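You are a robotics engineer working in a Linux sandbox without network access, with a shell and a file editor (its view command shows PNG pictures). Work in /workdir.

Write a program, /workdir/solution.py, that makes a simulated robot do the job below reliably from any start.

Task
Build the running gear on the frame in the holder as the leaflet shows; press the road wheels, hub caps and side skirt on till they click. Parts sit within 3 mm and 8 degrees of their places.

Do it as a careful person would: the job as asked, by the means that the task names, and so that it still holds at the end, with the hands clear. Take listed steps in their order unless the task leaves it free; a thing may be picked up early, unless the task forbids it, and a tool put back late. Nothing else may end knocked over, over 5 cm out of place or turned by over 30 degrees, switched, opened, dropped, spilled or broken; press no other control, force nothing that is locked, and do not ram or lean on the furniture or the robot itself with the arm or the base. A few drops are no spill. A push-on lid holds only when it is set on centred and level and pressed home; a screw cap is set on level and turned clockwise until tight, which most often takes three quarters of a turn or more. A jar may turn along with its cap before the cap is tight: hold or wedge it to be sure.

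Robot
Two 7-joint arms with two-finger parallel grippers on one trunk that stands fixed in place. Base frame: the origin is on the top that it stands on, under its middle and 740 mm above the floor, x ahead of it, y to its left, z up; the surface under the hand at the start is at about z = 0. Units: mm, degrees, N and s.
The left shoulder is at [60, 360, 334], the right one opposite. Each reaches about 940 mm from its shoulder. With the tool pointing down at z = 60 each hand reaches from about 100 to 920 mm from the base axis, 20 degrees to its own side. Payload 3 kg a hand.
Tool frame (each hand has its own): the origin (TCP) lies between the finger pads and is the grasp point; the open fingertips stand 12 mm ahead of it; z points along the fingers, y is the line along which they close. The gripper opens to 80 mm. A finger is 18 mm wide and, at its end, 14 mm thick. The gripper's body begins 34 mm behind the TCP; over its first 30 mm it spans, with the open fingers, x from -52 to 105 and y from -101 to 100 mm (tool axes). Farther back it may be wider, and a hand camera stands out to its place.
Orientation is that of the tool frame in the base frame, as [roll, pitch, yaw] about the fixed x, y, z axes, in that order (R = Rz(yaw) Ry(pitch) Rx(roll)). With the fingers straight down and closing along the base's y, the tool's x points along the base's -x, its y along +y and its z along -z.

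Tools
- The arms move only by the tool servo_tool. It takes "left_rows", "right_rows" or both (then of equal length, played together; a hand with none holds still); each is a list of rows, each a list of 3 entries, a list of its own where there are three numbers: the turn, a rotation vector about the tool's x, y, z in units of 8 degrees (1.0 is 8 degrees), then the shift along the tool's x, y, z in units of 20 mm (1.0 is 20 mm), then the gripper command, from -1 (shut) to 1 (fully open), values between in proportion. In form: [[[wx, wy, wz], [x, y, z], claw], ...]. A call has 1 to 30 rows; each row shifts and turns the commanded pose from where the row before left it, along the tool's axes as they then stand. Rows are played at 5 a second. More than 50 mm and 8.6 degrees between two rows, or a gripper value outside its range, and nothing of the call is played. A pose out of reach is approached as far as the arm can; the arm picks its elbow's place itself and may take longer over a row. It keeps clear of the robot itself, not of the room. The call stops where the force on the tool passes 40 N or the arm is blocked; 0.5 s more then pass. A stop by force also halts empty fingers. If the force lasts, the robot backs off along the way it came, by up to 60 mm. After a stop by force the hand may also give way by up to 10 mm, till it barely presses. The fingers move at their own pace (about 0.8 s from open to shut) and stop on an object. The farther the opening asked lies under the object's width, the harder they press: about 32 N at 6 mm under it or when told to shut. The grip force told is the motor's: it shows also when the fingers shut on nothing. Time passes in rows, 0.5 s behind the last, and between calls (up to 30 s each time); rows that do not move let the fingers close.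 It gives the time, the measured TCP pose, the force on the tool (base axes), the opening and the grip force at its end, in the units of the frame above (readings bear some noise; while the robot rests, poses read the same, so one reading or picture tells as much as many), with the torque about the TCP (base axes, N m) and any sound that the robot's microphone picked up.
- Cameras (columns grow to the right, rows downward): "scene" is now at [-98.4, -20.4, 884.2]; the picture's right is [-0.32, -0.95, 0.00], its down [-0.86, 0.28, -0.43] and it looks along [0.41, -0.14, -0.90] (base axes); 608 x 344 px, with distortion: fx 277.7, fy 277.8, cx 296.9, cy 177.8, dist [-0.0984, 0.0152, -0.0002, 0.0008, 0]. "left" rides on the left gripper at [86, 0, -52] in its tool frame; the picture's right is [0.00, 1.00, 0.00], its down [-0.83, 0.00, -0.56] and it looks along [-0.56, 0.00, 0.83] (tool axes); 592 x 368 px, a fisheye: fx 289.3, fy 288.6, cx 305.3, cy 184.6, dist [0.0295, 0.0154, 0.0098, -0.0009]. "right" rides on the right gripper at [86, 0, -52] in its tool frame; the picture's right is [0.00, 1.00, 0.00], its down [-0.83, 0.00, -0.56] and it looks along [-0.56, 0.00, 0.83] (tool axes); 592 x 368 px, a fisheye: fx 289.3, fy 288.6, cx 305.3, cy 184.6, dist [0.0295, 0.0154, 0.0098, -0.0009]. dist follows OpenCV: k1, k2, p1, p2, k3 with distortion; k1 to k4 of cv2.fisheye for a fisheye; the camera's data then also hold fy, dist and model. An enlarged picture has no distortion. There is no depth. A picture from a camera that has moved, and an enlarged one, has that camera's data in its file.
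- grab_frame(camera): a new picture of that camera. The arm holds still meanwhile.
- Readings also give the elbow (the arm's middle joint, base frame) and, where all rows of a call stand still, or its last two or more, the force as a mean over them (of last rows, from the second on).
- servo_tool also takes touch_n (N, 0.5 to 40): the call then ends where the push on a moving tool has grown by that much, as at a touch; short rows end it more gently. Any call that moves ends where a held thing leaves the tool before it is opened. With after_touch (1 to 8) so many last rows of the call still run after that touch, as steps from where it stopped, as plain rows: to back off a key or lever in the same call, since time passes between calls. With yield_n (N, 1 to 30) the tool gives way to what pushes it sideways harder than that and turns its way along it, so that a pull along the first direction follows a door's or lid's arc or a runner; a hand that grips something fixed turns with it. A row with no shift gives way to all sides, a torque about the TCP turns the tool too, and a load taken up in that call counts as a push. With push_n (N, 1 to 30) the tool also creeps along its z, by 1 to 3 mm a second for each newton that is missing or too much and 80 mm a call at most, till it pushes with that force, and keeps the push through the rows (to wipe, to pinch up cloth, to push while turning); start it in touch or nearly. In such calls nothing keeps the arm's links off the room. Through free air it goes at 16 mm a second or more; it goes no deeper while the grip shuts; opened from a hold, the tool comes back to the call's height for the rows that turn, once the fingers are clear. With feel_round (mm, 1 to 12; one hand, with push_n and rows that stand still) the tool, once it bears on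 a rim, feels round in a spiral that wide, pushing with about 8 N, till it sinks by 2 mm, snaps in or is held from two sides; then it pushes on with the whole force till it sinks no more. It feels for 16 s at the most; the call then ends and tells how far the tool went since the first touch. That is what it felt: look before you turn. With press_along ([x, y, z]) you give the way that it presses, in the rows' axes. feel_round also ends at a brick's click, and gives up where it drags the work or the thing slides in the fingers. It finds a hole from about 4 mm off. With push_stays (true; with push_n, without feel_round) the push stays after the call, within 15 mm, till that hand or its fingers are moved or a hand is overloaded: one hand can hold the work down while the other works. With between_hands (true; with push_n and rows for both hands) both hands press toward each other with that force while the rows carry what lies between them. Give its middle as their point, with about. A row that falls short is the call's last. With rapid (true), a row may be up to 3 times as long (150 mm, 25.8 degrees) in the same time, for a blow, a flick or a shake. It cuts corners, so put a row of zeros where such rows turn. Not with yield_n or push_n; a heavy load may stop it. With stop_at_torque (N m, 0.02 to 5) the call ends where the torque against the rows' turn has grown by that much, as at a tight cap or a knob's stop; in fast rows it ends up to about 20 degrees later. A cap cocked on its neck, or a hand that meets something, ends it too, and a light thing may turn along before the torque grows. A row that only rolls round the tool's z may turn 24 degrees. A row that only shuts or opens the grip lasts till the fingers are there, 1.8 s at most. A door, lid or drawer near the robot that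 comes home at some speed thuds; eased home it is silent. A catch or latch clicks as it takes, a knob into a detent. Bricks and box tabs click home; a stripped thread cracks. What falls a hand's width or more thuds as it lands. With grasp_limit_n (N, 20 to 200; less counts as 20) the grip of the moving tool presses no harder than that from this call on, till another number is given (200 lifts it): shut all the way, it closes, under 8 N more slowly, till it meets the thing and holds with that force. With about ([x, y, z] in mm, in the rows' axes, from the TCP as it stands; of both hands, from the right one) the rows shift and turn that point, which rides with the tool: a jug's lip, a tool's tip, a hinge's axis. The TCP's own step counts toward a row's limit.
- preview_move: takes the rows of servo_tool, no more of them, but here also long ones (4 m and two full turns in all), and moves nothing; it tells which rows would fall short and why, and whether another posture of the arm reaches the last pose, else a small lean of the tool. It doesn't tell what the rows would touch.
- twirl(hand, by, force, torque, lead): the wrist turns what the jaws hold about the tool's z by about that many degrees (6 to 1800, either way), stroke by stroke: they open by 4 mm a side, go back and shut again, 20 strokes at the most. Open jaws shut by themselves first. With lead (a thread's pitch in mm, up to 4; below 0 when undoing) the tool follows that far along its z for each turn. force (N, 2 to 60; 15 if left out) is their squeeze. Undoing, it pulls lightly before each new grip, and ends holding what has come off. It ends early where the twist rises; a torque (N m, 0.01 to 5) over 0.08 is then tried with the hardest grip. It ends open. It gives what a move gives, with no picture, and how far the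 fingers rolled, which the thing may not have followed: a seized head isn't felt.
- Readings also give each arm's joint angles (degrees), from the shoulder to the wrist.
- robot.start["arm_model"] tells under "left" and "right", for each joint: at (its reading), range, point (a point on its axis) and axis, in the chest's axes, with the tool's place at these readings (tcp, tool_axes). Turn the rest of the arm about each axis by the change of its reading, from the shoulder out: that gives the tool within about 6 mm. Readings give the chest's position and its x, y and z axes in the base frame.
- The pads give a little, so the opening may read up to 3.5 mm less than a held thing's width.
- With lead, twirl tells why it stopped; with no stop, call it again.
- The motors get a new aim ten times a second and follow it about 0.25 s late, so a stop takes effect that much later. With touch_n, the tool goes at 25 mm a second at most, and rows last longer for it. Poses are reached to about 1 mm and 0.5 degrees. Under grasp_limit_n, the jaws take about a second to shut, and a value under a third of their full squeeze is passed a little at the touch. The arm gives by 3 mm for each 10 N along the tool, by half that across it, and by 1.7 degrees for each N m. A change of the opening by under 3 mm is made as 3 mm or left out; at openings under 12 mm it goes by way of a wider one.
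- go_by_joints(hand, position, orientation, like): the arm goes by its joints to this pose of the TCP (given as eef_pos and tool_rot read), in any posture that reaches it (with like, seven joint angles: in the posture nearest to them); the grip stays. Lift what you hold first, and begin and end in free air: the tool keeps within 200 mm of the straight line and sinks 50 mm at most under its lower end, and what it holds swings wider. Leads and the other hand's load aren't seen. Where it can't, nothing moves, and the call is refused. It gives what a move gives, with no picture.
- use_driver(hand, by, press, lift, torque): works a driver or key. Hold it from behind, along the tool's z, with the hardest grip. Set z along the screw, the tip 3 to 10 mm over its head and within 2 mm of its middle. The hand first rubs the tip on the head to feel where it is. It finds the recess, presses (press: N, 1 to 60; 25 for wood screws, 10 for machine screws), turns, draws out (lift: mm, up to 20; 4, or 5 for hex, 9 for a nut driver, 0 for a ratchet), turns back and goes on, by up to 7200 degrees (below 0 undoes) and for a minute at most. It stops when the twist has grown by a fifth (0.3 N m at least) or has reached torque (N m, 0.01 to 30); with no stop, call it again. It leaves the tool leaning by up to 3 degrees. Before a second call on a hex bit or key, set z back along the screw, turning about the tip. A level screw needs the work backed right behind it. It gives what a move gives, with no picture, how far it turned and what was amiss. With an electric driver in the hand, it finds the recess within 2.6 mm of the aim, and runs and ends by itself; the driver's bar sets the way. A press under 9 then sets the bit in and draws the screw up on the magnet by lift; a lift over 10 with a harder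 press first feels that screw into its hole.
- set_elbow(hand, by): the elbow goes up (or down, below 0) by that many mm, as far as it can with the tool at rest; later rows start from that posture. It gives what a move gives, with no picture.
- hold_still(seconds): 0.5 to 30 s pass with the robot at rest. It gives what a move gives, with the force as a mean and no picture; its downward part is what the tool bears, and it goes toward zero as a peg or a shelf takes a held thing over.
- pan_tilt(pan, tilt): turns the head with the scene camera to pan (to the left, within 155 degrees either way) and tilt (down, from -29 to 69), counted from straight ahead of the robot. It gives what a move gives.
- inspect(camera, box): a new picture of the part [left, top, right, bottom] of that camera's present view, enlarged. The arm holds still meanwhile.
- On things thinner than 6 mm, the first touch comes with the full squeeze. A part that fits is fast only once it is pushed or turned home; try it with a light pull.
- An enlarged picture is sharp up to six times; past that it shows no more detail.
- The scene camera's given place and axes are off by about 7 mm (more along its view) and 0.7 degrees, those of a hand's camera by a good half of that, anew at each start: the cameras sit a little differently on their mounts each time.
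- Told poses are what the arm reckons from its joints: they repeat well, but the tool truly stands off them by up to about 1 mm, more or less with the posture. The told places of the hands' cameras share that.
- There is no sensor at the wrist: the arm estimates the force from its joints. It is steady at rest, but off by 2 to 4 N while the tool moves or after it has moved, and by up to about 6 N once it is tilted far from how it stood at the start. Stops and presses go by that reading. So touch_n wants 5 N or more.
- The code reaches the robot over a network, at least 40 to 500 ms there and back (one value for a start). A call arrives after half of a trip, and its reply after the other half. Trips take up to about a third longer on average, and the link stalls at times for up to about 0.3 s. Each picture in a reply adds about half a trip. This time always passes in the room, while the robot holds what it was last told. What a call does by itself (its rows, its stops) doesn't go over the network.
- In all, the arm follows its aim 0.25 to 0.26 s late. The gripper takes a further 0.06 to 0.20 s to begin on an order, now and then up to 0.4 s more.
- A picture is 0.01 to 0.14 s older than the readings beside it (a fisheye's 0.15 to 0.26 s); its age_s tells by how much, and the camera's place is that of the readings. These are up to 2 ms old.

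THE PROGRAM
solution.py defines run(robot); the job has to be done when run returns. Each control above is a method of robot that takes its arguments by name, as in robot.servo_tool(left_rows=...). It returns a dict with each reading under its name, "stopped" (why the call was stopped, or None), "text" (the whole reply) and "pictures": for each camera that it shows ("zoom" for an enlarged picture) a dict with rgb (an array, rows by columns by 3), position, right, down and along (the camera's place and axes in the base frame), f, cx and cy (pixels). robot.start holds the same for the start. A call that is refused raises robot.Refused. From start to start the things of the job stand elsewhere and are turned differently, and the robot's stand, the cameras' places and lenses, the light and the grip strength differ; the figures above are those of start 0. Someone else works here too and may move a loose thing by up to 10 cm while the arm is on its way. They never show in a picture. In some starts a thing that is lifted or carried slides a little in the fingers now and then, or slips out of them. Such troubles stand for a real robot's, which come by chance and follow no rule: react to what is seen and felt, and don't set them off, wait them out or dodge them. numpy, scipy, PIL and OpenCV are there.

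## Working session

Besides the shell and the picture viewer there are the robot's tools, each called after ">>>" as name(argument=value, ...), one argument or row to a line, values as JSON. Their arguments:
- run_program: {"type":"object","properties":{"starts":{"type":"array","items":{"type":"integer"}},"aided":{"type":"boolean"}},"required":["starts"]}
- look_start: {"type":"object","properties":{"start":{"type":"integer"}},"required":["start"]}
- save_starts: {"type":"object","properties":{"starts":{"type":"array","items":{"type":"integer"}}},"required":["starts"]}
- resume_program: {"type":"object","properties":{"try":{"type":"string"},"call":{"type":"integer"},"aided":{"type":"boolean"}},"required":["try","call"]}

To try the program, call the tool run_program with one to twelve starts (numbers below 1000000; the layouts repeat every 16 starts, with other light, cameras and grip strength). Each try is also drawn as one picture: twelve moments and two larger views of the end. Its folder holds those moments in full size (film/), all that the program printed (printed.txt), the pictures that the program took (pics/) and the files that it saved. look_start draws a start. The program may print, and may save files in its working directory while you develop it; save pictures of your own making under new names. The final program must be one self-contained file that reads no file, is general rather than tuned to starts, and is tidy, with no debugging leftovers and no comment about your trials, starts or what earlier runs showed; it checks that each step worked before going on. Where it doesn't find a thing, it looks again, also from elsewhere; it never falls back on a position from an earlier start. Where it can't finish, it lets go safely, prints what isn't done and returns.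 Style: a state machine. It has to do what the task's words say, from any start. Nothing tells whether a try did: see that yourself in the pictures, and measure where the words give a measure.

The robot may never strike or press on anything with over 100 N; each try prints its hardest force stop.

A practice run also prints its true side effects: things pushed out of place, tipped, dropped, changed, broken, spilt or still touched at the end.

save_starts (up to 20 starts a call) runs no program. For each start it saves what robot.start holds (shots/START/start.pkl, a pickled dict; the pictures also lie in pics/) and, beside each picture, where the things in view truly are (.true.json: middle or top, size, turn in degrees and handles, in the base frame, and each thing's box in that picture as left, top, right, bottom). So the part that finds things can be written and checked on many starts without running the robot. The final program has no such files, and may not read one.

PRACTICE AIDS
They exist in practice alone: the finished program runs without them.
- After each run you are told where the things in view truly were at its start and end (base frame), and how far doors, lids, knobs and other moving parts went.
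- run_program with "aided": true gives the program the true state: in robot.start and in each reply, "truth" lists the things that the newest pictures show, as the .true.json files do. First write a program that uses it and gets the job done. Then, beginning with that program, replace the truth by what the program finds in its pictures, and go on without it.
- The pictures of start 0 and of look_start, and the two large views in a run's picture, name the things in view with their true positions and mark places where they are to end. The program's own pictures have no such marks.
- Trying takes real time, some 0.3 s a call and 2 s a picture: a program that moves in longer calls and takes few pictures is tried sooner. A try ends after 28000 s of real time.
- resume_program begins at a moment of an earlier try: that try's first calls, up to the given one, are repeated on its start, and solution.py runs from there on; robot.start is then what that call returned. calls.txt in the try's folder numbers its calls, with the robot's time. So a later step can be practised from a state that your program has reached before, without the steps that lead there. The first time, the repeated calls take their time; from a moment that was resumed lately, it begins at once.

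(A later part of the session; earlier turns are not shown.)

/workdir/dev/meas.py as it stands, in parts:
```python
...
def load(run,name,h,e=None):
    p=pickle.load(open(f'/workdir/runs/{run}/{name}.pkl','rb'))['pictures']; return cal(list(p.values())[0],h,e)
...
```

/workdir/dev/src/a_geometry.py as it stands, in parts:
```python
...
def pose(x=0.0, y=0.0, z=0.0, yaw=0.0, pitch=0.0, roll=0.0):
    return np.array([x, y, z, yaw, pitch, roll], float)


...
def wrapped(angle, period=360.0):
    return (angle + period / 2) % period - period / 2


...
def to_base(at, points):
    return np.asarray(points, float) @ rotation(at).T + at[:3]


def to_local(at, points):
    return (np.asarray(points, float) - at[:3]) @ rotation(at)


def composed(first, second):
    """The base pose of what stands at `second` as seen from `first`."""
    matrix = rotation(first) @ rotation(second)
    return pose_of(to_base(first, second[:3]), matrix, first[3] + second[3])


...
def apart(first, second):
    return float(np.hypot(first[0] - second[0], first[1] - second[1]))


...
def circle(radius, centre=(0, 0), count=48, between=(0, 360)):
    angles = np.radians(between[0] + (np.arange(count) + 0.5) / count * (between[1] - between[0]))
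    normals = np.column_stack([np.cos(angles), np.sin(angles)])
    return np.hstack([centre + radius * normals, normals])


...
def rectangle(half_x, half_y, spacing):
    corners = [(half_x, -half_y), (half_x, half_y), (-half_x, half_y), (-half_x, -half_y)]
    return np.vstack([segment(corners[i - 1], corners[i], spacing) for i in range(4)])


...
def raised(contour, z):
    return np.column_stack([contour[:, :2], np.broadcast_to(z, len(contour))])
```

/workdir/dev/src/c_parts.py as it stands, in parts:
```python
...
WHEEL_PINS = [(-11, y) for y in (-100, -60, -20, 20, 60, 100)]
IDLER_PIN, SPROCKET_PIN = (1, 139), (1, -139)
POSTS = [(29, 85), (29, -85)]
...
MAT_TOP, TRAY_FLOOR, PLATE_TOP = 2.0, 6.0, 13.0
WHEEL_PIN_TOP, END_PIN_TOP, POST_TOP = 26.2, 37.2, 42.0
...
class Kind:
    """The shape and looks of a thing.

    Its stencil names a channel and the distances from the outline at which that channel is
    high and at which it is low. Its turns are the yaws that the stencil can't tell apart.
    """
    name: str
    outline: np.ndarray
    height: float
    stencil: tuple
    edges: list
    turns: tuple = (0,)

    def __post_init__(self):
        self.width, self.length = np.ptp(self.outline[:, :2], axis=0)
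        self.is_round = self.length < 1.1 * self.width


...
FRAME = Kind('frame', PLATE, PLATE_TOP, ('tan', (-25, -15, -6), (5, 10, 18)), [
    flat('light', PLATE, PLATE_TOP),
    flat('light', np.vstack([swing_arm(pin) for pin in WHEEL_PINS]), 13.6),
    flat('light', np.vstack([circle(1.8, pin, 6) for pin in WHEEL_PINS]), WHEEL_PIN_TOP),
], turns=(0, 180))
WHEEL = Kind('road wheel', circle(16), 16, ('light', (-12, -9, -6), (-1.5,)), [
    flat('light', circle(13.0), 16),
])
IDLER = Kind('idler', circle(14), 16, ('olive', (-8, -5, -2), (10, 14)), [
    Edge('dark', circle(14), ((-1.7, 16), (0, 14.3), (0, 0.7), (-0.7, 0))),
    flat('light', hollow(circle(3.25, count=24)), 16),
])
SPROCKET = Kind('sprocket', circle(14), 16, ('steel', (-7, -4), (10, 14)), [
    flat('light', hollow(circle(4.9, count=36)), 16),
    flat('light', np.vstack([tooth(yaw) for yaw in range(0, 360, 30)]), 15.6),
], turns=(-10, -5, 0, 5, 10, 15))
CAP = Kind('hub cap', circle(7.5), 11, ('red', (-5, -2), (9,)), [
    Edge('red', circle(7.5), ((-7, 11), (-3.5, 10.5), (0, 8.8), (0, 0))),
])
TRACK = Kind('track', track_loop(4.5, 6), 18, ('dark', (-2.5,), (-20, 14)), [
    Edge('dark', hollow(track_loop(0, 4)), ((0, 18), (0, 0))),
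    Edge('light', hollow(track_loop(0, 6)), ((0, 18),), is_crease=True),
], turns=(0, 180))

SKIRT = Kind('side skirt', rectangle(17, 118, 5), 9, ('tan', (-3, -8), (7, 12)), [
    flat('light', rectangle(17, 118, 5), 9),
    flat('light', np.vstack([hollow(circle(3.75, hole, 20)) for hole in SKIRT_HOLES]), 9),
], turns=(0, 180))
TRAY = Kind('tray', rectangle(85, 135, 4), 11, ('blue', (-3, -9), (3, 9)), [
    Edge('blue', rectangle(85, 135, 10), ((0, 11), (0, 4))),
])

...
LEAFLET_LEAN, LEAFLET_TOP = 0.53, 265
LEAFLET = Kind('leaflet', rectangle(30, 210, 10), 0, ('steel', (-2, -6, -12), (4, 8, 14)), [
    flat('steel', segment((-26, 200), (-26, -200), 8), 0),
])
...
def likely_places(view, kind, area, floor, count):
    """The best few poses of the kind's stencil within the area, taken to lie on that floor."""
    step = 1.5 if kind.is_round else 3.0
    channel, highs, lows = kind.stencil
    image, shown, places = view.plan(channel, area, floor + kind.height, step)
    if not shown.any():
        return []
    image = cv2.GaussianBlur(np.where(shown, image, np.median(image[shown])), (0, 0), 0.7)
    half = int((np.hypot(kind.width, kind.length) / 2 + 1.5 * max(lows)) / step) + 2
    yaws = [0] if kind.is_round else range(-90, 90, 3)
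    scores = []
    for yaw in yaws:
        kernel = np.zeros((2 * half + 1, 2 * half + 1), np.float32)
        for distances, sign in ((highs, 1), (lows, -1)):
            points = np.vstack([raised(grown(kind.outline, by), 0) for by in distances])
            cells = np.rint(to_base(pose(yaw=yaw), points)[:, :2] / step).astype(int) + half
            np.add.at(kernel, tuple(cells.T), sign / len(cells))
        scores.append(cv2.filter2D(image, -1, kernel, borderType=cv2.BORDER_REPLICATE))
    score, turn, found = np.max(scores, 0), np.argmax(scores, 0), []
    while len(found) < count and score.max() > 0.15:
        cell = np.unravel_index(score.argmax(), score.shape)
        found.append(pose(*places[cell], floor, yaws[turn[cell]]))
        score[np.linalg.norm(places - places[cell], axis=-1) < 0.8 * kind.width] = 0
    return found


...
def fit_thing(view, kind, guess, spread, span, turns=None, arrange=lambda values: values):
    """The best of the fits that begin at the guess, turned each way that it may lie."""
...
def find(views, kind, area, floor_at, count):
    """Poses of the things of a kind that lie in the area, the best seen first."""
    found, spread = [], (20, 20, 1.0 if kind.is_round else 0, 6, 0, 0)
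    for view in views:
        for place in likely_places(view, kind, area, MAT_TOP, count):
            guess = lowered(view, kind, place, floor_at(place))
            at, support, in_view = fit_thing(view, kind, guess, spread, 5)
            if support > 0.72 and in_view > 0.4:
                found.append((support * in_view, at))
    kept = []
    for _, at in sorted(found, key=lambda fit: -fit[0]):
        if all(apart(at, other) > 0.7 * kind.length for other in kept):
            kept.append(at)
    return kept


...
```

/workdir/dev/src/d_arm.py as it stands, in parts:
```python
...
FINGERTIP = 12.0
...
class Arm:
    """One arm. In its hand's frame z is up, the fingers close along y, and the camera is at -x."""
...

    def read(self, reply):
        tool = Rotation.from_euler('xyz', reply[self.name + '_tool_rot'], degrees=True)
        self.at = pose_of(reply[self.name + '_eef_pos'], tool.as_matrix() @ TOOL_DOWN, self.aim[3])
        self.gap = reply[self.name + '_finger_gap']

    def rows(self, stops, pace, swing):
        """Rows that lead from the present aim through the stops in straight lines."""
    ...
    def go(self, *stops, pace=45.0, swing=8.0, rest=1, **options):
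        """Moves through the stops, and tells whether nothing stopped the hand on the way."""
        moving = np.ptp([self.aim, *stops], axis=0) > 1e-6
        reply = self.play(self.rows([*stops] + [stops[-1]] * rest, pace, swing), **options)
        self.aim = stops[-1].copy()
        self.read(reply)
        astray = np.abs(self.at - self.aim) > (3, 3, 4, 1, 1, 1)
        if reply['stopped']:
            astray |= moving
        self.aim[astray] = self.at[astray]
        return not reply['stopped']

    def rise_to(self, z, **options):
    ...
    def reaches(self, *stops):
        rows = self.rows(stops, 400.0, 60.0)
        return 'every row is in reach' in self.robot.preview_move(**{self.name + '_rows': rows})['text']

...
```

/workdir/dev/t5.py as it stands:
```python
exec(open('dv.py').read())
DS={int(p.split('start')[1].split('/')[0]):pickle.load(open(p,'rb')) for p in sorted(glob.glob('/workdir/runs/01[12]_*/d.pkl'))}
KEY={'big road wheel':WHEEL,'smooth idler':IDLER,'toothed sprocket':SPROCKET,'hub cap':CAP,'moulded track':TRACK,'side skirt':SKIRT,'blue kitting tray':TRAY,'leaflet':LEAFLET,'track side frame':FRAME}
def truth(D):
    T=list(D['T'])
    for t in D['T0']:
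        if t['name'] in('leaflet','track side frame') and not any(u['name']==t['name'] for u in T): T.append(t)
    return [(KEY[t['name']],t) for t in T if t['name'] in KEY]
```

```bash
cd /workdir/dev; python3 - <<'E'
p='src/c_parts.py'; s=open(p).read()
s=s.replace('''    high and at which it is low. Its turns are the yaws that the stencil can't tell apart.
    """''','''    high and at which it is low. Its turns are the yaws that the stencil can't tell apart.
    It counts as seen where the share `least` of its edges in view is found.
    """''')
s=s.replace('''    turns: tuple = (0,)

''','''    turns: tuple = (0,)
    least: float = 0.72

''')
s=s.replace('''is_crease=True),
], turns=(0, 180))''','''is_crease=True),
], turns=(0, 180), least=0.6)''')
s=s.replace('''((0, 11), (0, 4))),
])''','''((0, 11), (0, 4))),
], least=0.45)''')
s=s.replace("at, support, in_view = fit_thing(view, kind, guess, spread, 5)\n            if support > 0.72 and in_view > 0.4:\n                found.append((support * in_view, at))",
"at, support, in_view = fit_thing(view, kind, guess, spread, 5 if kind.is_round else 12)\n            if support > kind.least and in_view > 0.4:\n                found.append((support + 0.2 * in_view, at))")
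s=s.replace("yaws = [0] if kind.is_round else range(-90, 90, 3)","yaws = [0] if kind.is_round else range(-90, 270 if kind is TRACK else 90, 3)")
open(p,'w').write(s)

p='src/d_arm.py'; s=open(p).read()
s=s.replace('''        """Moves through the stops, and tells whether nothing stopped the hand on the way."""''','''        """Moves through the stops, and tells whether the hand got to the last."""''')
s=s.replace('''        self.aim[astray] = self.at[astray]
        return not reply['stopped']
''','''        self.aim[astray] = self.at[astray]
        return not (reply['stopped'] or astray.any())
''')
s=s.replace('''    def read(self, reply):''','''    def winding(self, at):
        """How far the hand is turned inward from pointing away from the arm's base."""
        azimuth = np.degrees(np.arctan2(at[1] - self.base[1], at[0] - self.base[0]))
        return wrapped(self.side * (azimuth - at[3]) - 45) + 45, azimuth

    def unwound(self, at):
        """The same pose, with the yaw that the wrist gets to without passing its stop."""
        winding, azimuth = self.winding(at)
        return pose(*at[:3], azimuth - self.side * winding, *at[4:])

    def may_take(self, at):
        return 250 < apart(at, self.base) < 800 and -112 < self.winding(at)[0] < 204

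    def read(self, reply):''')
s=s.replace("rows = self.rows(stops, 400.0, 60.0)","rows = self.rows(stops, 200.0, 45.0)")
open(p,'w').write(s)
E
cat > src/e_table.py <<'E'


# ------------------------------------------------------------------ the table

@dataclass(eq=False)
class Part:
    kind: Kind
    at: np.ndarray


@dataclass(eq=False)
class Seat:
    """A place on the frame. The part meets it with its underside at the height `entry`."""
    name: str
    kind: Kind
    place: np.ndarray
    entry: float
    force: float
    clicks: bool
    is_filled: bool = False


def seats_in_order():
    wheels = sorted(enumerate(WHEEL_PINS[::-1], 1), key=lambda item: (item[1][1] < 0, abs(item[1][1])))
    return [
        *(Seat(f'road wheel {number}', WHEEL, pose(*pin, 15), WHEEL_PIN_TOP, 25, True)
          for number, pin in wheels),
        Seat('sprocket', SPROCKET, pose(*SPROCKET_PIN, 15), END_PIN_TOP, 8, False),
        Seat('idler', IDLER, pose(*IDLER_PIN, 15), END_PIN_TOP, 8, False),
        Seat('front hub cap', CAP, pose(*IDLER_PIN, 31.5), END_PIN_TOP, 16, True),
        Seat('rear hub cap', CAP, pose(*SPROCKET_PIN, 31.5), END_PIN_TOP, 16, True),
        Seat('track', TRACK, pose(-6, 0, 14), 31, 8, False),
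        Seat('side skirt', SKIRT, pose(20, 0, 33), POST_TOP, 30, True),
    ]


# Obstacles are rows (x, y, top): points with all that lies below them taken as solid.

def obstacle_of(kind, at):
    return to_base(at, np.vstack([raised(kind.outline, kind.height), (0, 0, kind.height)]))


HOLDER = np.vstack([
    raised(rectangle(50.3, 178, 4), 8), raised(rectangle(12, 200, 5), 10),
    raised(rectangle(42.7, 170.6, 4), PLATE_TOP + 0.5),
    *(raised(circle(3, pin, 8), WHEEL_PIN_TOP) for pin in WHEEL_PINS),
    *(raised(circle(4, pin, 8), END_PIN_TOP) for pin in (IDLER_PIN, SPROCKET_PIN)),
    *(raised(circle(6, post, 16), POST_TOP) for post in POSTS),
])

LEAFLET_FACE = np.array([(-30 + LEAFLET_LEAN * z, y, z) for y in np.linspace(-215, 215, 30)
                         for z in (*range(0, 90, 3), *range(90, LEAFLET_TOP + 10, 10))])

HEAD_POLE = raised(rectangle(65, 35, 6), 900)


class Table:
    """What is known of the things on the table."""

    def __init__(self, frame):
        self.frame, self.seats = frame, seats_in_order()
        self.leaflet, self.trays, self.loose = None, [], []

    def area(self):
        return 70, self.frame[0] + 320, self.frame[1] - 640, self.frame[1] + 600

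    def floor(self, at):
        """The height of what a part lies on there."""
        def lies_on(kind, place):
            return (np.abs(to_local(place, at[:3])[:2]) < (kind.width / 2, kind.length / 2)).all()

        if lies_on(FRAME, self.frame):
            return PLATE_TOP
        return TRAY_FLOOR if any(lies_on(TRAY, tray) for tray in self.trays) else MAT_TOP

    def wanted(self):
        return Counter(seat.kind for seat in self.seats if not seat.is_filled)

    def note(self, views, area, kinds):
        """Records the loose parts of these kinds that the views show, and returns them."""
        seen = [Part(kind, at) for kind in kinds
                for at in find(views, kind, area, self.floor, self.wanted()[kind] + 2)
                if self.may_lie(kind, at)]
        for part in seen:
            only_one = sum(seat.kind is part.kind for seat in self.seats) == 1
            self.loose = [other for other in self.loose if other in seen
                          or not (apart(other.at, part.at) < 12 or only_one and other.kind is part.kind)]
            if not (only_one and any(other.kind is part.kind for other in self.loose)):
                self.loose.append(part)
        return [part for part in seen if part in self.loose]

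    def may_lie(self, kind, at):
        """Rules out parts that are already built in, and those that the leaflet pictures."""
        if self.leaflet is not None:
            x, y, _ = to_local(self.leaflet, at[:3])
            if x > -30 and abs(y) < 270:
                return False
        return all(apart(at, to_base(self.frame, seat.place[:3])) > 14
                   for seat in self.seats if seat.is_filled and seat.kind is kind)

    def obstacles(self, but=None):
        points = [HEAD_POLE, to_base(self.frame, HOLDER)]
        points += [obstacle_of(seat.kind, composed(self.frame, seat.place))
                   for seat in self.seats if seat.is_filled]
        points += [obstacle_of(TRAY, tray) for tray in self.trays]
        points += [obstacle_of(part.kind, part.at) for part in self.loose if part is not but]
        if self.leaflet is not None:
            points.append(to_base(self.leaflet, LEAFLET_FACE))
        return np.vstack(points)


# Shapes are rows (x0, x1, half width, bottom): boxes that are open toward the top.

def hand_shape(opening):
    return np.array([(-9, 9, opening / 2 + 14, -FINGERTIP), (-10.5, 10.5, opening / 2 + 26, 7),
                     (-35, 35, 93, 34), (-35, 35, 101, 44), (-105, 52, 25, 34)])


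def clearance(shape, at, obstacles):
    """The room that the shape has at that pose, up to 30 mm; below 0 where it collides."""
    near = obstacles[(np.abs(obstacles[:, :2] - at[:2]) < np.abs(shape[:, :3]).max() + 70).all(1)]
    x, y, z = to_local(at, near).T[..., None]
    x0, x1, half_width, bottom = shape.T
    room = np.maximum(np.maximum(x0 - x, x - x1), np.maximum(np.abs(y) - half_width, bottom - z))
    return room.min(initial=30.0)


def route(table, start, goal, shape):
    """Stops from one raised pose to another: straight, or by way of the lane before the frame."""
    obstacles, z = table.obstacles(), max(min(start[2], 200), min(goal[2], 200))
    routes = [[goal]]
    for x in table.frame[0] - np.array([60, 35, 10]):
        leave, arrive = pose(x, start[1], z, *start[3:]), pose(x, goal[1], z, *goal[3:])
        turn = [pose(x, table.frame[1], z, *at[3:]) for at in (start, goal)]
        routes += [[leave, goal], [arrive, goal], [leave, arrive, goal], [leave, *turn, arrive, goal]]

    def room(stops):
        poses = [at for here, there in zip([start] + stops, stops) for at in np.linspace(
            here, there, int(np.linalg.norm((there - here) * (1, 1, 1, 3, 0, 0)) / 15) + 2)]
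        return min(clearance(shape, at, obstacles) for at in poses)

    enough = min(12.0, clearance(shape, start, obstacles), clearance(shape, goal, obstacles)) - 0.5
    return next((stops for stops in routes if room(stops) > enough), None) or max(routes, key=room)


# ------------------------------------------------------------------ planning

@dataclass(frozen=True)
class Handling:
    """How a kind is held: the TCP's height over its underside and the gap that it leaves.

    A long part is held off its middle by one of the offsets, so that the camera sees an end.
    """
    height: float
    gap: float
    offsets: tuple = (0,)


HANDLING = {
    WHEEL: Handling(14, 31), IDLER: Handling(14, 27.2), SPROCKET: Handling(14, 26.7),
    CAP: Handling(13.5, 13.9), TRACK: Handling(14.5, 52.8, (50, 40, 58, 30)),
    SKIRT: Handling(13.5, 33, (15, 8, 25)),
}
LEAST_ROOM = 1.8


class Purpose(Enum):
    SEAT = auto()
    STAGE = auto()
    DRAG = auto()


@dataclass(eq=False)
class Plan:
    """An arm takes a part at `grip`, a pose in the part's frame, and brings it to the goal."""
    purpose: Purpose
    arm: Arm
    part: Part
    grip: np.ndarray
    opening: float
    room: float
    goal: np.ndarray = None

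    def hand(self, at):
        return self.arm.unwound(composed(at, self.grip))

    def start(self):
        return self.hand(self.part.at)

    def cost(self):
        start = self.start()
        turn = abs(start[3] + 90 * self.arm.side)
        return (4 * max(0, 6 - self.room) + turn / 15 + apart(start, self.arm.at) / 100
                + apart(start, self.arm.base) / 50 + 3 * (self.opening < self.part.kind.width + 12))


def grips(kind, offsets):
    yaws = range(0, 360, 15) if kind.is_round else (-90, 90)
    return [composed(pose(yaw=yaw), pose(-offset, 0, HANDLING[kind].height))
            for offset in offsets for yaw in yaws]


def grasps(purpose, arms, part, offsets, obstacles):
    """The ways to take the part that leave the hand some room."""
    for grip in grips(part.kind, offsets):
        hand = composed(part.at, grip)
        takers = [arm for arm in arms if arm.may_take(hand)]
        for play in (16, 10, 6) if takers else ():
            room = clearance(hand_shape(part.kind.width + play), hand, obstacles)
            if room > LEAST_ROOM:
                yield from (Plan(purpose, arm, part, grip, part.kind.width + play, room) for arm in takers)
            if room > 6:
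                break


def seating_plans(table, arms, part, seat, obstacles):
    """Plans that bring the part straight to its seat, with the hand's camera on its own side."""
    place = composed(table.frame, seat.place)
    for plan in grasps(Purpose.SEAT, arms, part, HANDLING[part.kind].offsets, obstacles):
        easy = -90 * plan.arm.side
        if part.kind.is_round:
            plan.goal = pose(*place[:3], easy - plan.grip[3])
        else:
            plan.goal = place
        if abs(plan.hand(plan.goal)[3] - easy) < 45:
            yield plan


def free_places(table, part, shifts, turns, obstacles):
    """Poses on the mat or table where the part would lie clear of other things, the nearest first."""
    kind = part.kind
    shape = np.array([(-kind.width / 2, kind.width / 2, kind.length / 2, -1)])
    changes = sorted(product(shifts, turns), key=lambda change: np.hypot(*change[0]) + abs(change[1]))
    for (x, y), turn in changes:
        at = pose(part.at[0] + x, part.at[1] + y, part.at[2], part.at[3] + turn)
        at[2] = table.floor(at)
        if at[2] < PLATE_TOP and clearance(shape, at, obstacles) > 8:
            yield at


def staging_plans(table, arms, part, seat, obstacles):
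    """Plans that lay a long part down again where it can be taken as its seat needs it."""
    offsets = np.arange(-0.3, 0.31, 0.1) * part.kind.length
    plans = list(grasps(Purpose.STAGE, arms, part, offsets, obstacles))
    lane = table.frame[:2] - part.at[:2]
    shifts = [lane + shift for shift in product(range(-190, -100, 20), range(-60, 61, 30))]
    skew = wrapped(table.frame[3] - part.at[3])
    turns = [wrapped(skew + turn) for turn in (0, 20, -20, 160, -160)]
    for at in free_places(table, part, shifts, turns, obstacles) if plans else ():
        if any(plan.room > 8 for plan in seating_plans(table, arms, Part(part.kind, at), seat, obstacles)):
            fitting = [plan for plan in plans if plan.arm.may_take(plan.hand(at))
                       and clearance(hand_shape(plan.opening), plan.hand(at), obstacles) > 6]
            for plan in fitting:
                plan.goal = at
            if fitting:
                return sorted(fitting, key=lambda plan: plan.cost() + np.hypot(*plan.grip[:2]) / 10)
    return []


def dragging_plans(table, arms, part, obstacles):
    """Plans that slide a part by two fingertips on its top to where the hand has most room."""
    def room(at):
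        plans = grasps(Purpose.SEAT, arms, Part(part.kind, at), HANDLING[part.kind].offsets[:1], obstacles)
        return min(10, max((plan.room for plan in plans), default=0)) - apart(at, part.at) / 100

    shifts = [(x, 0) for x in range(-70, 70, 2)]
    skew = wrapped(table.frame[3] - part.at[3], 180)
    goal = max(free_places(table, part, shifts, [skew], obstacles), key=room, default=None)
    if goal is None or room(goal) < 0:
        return
    for arm, yaw, x in product(arms, (0, 180), (0, -8)):
        grip = composed(pose(yaw=yaw), pose(x, 0, part.kind.height + FINGERTIP))
        hand = composed(part.at, grip)
        hand_room = clearance(hand_shape(80), hand, obstacles)
        if arm.may_take(hand) and hand_room > LEAST_ROOM:
            yield Plan(Purpose.DRAG, arm, part, grip, 80.0, hand_room, goal)


def plans_for(table, arms, seat):
    """All plans toward filling the seat, the best first."""
    parts = [(part, table.obstacles(but=part)) for part in table.loose if part.kind is seat.kind]
    direct = [plan for part, obstacles in parts for plan in seating_plans(table, arms, part, seat, obstacles)]
    yield from sorted(direct, key=Plan.cost)[:8]
    for part, obstacles in [] if seat.kind.is_round else parts:
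        yield from staging_plans(table, arms, part, seat, obstacles)[:4]
        yield from sorted(dragging_plans(table, arms, part, obstacles), key=Plan.cost)
E
sed -i 's/\[a-d\]_/[a-e]_/' dv.py
cat > t15.py <<'E'
exec(open('t5.py').read())
class R: pass
def arms_for(s):
    r=R(); r.start=pickle.load(open(f'/workdir/shots/{s}/start.pkl','rb')); A=[Arm(r,n) for n in('left','right')]
    for a in A: a.aim=a.at=pose(400,380*a.side,450,-90*a.side)
    return A
def table_for(s):
    T=[]
    for f in glob.glob(f'/workdir/shots/{s}/pics/*.true.json'):
        for t in json.load(open(f))['things']:
            if t['name'] in KEY and not any(u['name']==t['name'] and apart(u['centre'],t['centre'])<5 for u in T): T.append(t)
    P=lambda t,z:pose(*t['centre'][:2],z,wrapped(t['yaw']+90))
    tb=Table(P([t for t in T if KEY[t['name']] is FRAME][0],0))
    for t in T:
        k=KEY[t['name']]
        if k is TRAY: tb.trays.append(pose(*t['centre'][:2],2,t['yaw']))
        elif k is LEAFLET: tb.leaflet=composed(P(t,0),pose(-66.5))
        elif k is not FRAME: tb.loose.append(Part(k,P(t,t['foot_top_z'][0])*[1,1,1,not k.is_round,0,0]))
    return tb
if __name__=='__main__':
  for s in range(16):
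    A=arms_for(s); tb=table_for(s); out=[]; t0=time.time()
    for seat in tb.seats:
        for k in range(4):
            p=next(plans_for(tb,A,seat),None)
            if p is None: out.append('NONE '+seat.name); break
            st=p.start()
            if not seat.kind.is_round: out.append(f"| {seat.name[:5]} {p.purpose.name} {p.arm.name[0]} off{np.hypot(*p.grip[:2]):.0f} u{p.arm.winding(st)[0]:.0f} r{p.room:.1f} o{p.opening-seat.kind.width:.0f}"+('' if p.purpose is Purpose.SEAT else f" d{np.round((p.goal-p.part.at)[[0,1,3]]).astype(int).tolist()}"))
            else: out.append(f"{p.arm.name[0]}{st[3]+90*p.arm.side:.0f}")
            p.arm.at=p.hand(p.goal)
            for a in A:
                if a is not p.arm: a.at=a.aim
            if p.purpose is Purpose.SEAT: tb.loose.remove(p.part); break
            p.part.at=p.goal
        seat.is_filled=True
    print(s,' '.join(out),round(time.time()-t0,1))
E
python3 t15.py
```

```text
0 r0 l0 r0 l0 r0 NONE road wheel 6 r0 l0 r-0 NONE rear hub cap | track SEAT l off40 u204 r19.5 o16 | side  DRAG r off8 u-27 r22.0 o46 d[-18, 0, -7] | side  SEAT r off25 u58 r4.7 o6 0.4
1 r0 l-0 r0 l0 r-0 l-0 r0 l-0 r0 l-0 | track SEAT l off30 u197 r18.4 o16 | side  DRAG l off8 u-47 r22.9 o46 d[-28, 0, -8] | side  STAGE l off0 u50 r6.7 o10 d[-223, 5, -20] | side  SEAT r off8 u186 r17.5 o16 0.6
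2 r0 l0 r0 l-0 r-0 r0 r0 l-0 l0 r0 | track STAGE r off0 u9 r19.9 o16 d[58, 14, 7] | track SEAT r off50 u31 r30.0 o16 | side  SEAT r off25 u64 r3.3 o6 0.4
3 r0 l0 r0 l0 l0 l0 r0 l-0 r0 l0 | track SEAT r off58 u24 r6.0 o16 | side  SEAT l off25 u28 r7.8 o16 0.4
4 l0 r0 l0 r-0 r0 r0 r0 l-0 r0 r0 | track SEAT l off30 u178 r30.0 o16 | side  DRAG l off8 u-30 r15.0 o46 d[-26, 0, 5] | side  SEAT l off25 u56 r6.7 o6 0.5
5 l0 r-0 l0 r0 l0 l-0 r-0 l0 l-0 l0 | track SEAT l off58 u11 r29.5 o16 | side  STAGE l off47 u39 r3.6 o6 d[-194, -7, -6] | side  SEAT l off25 u31 r14.5 o16 0.4
6 r0 l-0 r0 l-0 l-0 l0 r-0 l0 l0 NONE rear hub cap | track SEAT l off30 u200 r30.0 o16 | side  DRAG l off8 u-39 r18.0 o46 d[-38, 0, 2] | side  SEAT l off25 u49 r7.1 o6 0.4
7 r0 l-0 r0 l0 l0 l0 r0 l0 l0 l0 | track SEAT l off30 u191 r19.5 o16 | side  DRAG l off8 u-45 r15.0 o46 d[-16, 0, -7] | side  SEAT l off25 u54 r3.7 o6 0.4
8 l0 r0 l-0 l-0 l0 r-0 r0 l0 l-0 r0 | track SEAT r off58 u27 r28.1 o16 | side  STAGE r off71 u45 r2.5 o16 d[-208, -23, 4] | side  SEAT r off25 u29 r14.5 o16 0.4
9 r0 l0 r0 l-0 l-0 r0 r-0 l-0 r0 NONE rear hub cap | track SEAT r off58 u32 r29.5 o16 | side  DRAG r off8 u-45 r15.0 o46 d[-22, 0, 2] | side  STAGE r off0 u46 r6.7 o10 d[-223, 13, -20] | side  SEAT r off8 u185 r17.5 o16 0.4
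10 l-0 r0 l0 l0 l0 l-0 r0 l-0 l0 NONE rear hub cap | track SEAT r off30 u183 r26.3 o16 | side  STAGE r off24 u66 r2.5 o10 d[-227, 26, 6] | side  SEAT l off8 u178 r17.5 o16 0.4
11 r0 l0 r0 l0 r0 r0 r0 l0 r0 l0 | track SEAT l off58 u25 r30.0 o16 | side  DRAG l off8 u-43 r15.0 o46 d[-20, 0, 3] | side  SEAT l off25 u45 r2.1 o6 0.4
12 l0 r0 l-0 r0 r0 r0 r0 l0 r0 l0 | track SEAT l off58 u47 r10.8 o16 | side  DRAG l off8 u-43 r15.0 o46 d[-30, 0, -5] | side  SEAT l off25 u52 r7.5 o6 0.5
13 r0 l0 r0 l0 l0 l0 r-0 l0 l-0 l-0 | track SEAT l off30 u179 r29.6 o16 | side  DRAG l off8 u-39 r15.0 o46 d[-16, 0, -6] | side  STAGE l off0 u56 r6.7 o6 d[-221, 12, -20] | side  SEAT r off8 u182 r17.5 o16 0.5
14 l0 r0 l0 l-0 l-0 r-0 r0 l-0 l-0 r0 | track SEAT l off58 u-3 r26.5 o16 | side  STAGE l off47 u54 r2.5 o16 d[-211, 9, 8] | side  SEAT l off25 u34 r14.5 o16 0.4
15 l0 r0 l0 l0 l-0 r0 r-0 l-0 l0 l0 | track SEAT l off58 u-4 r21.3 o16 | side  DRAG l off8 u-36 r20.5 o46 d[-32, 0, 3] | side  SEAT l off25 u52 r5.5 o6 0.4
```

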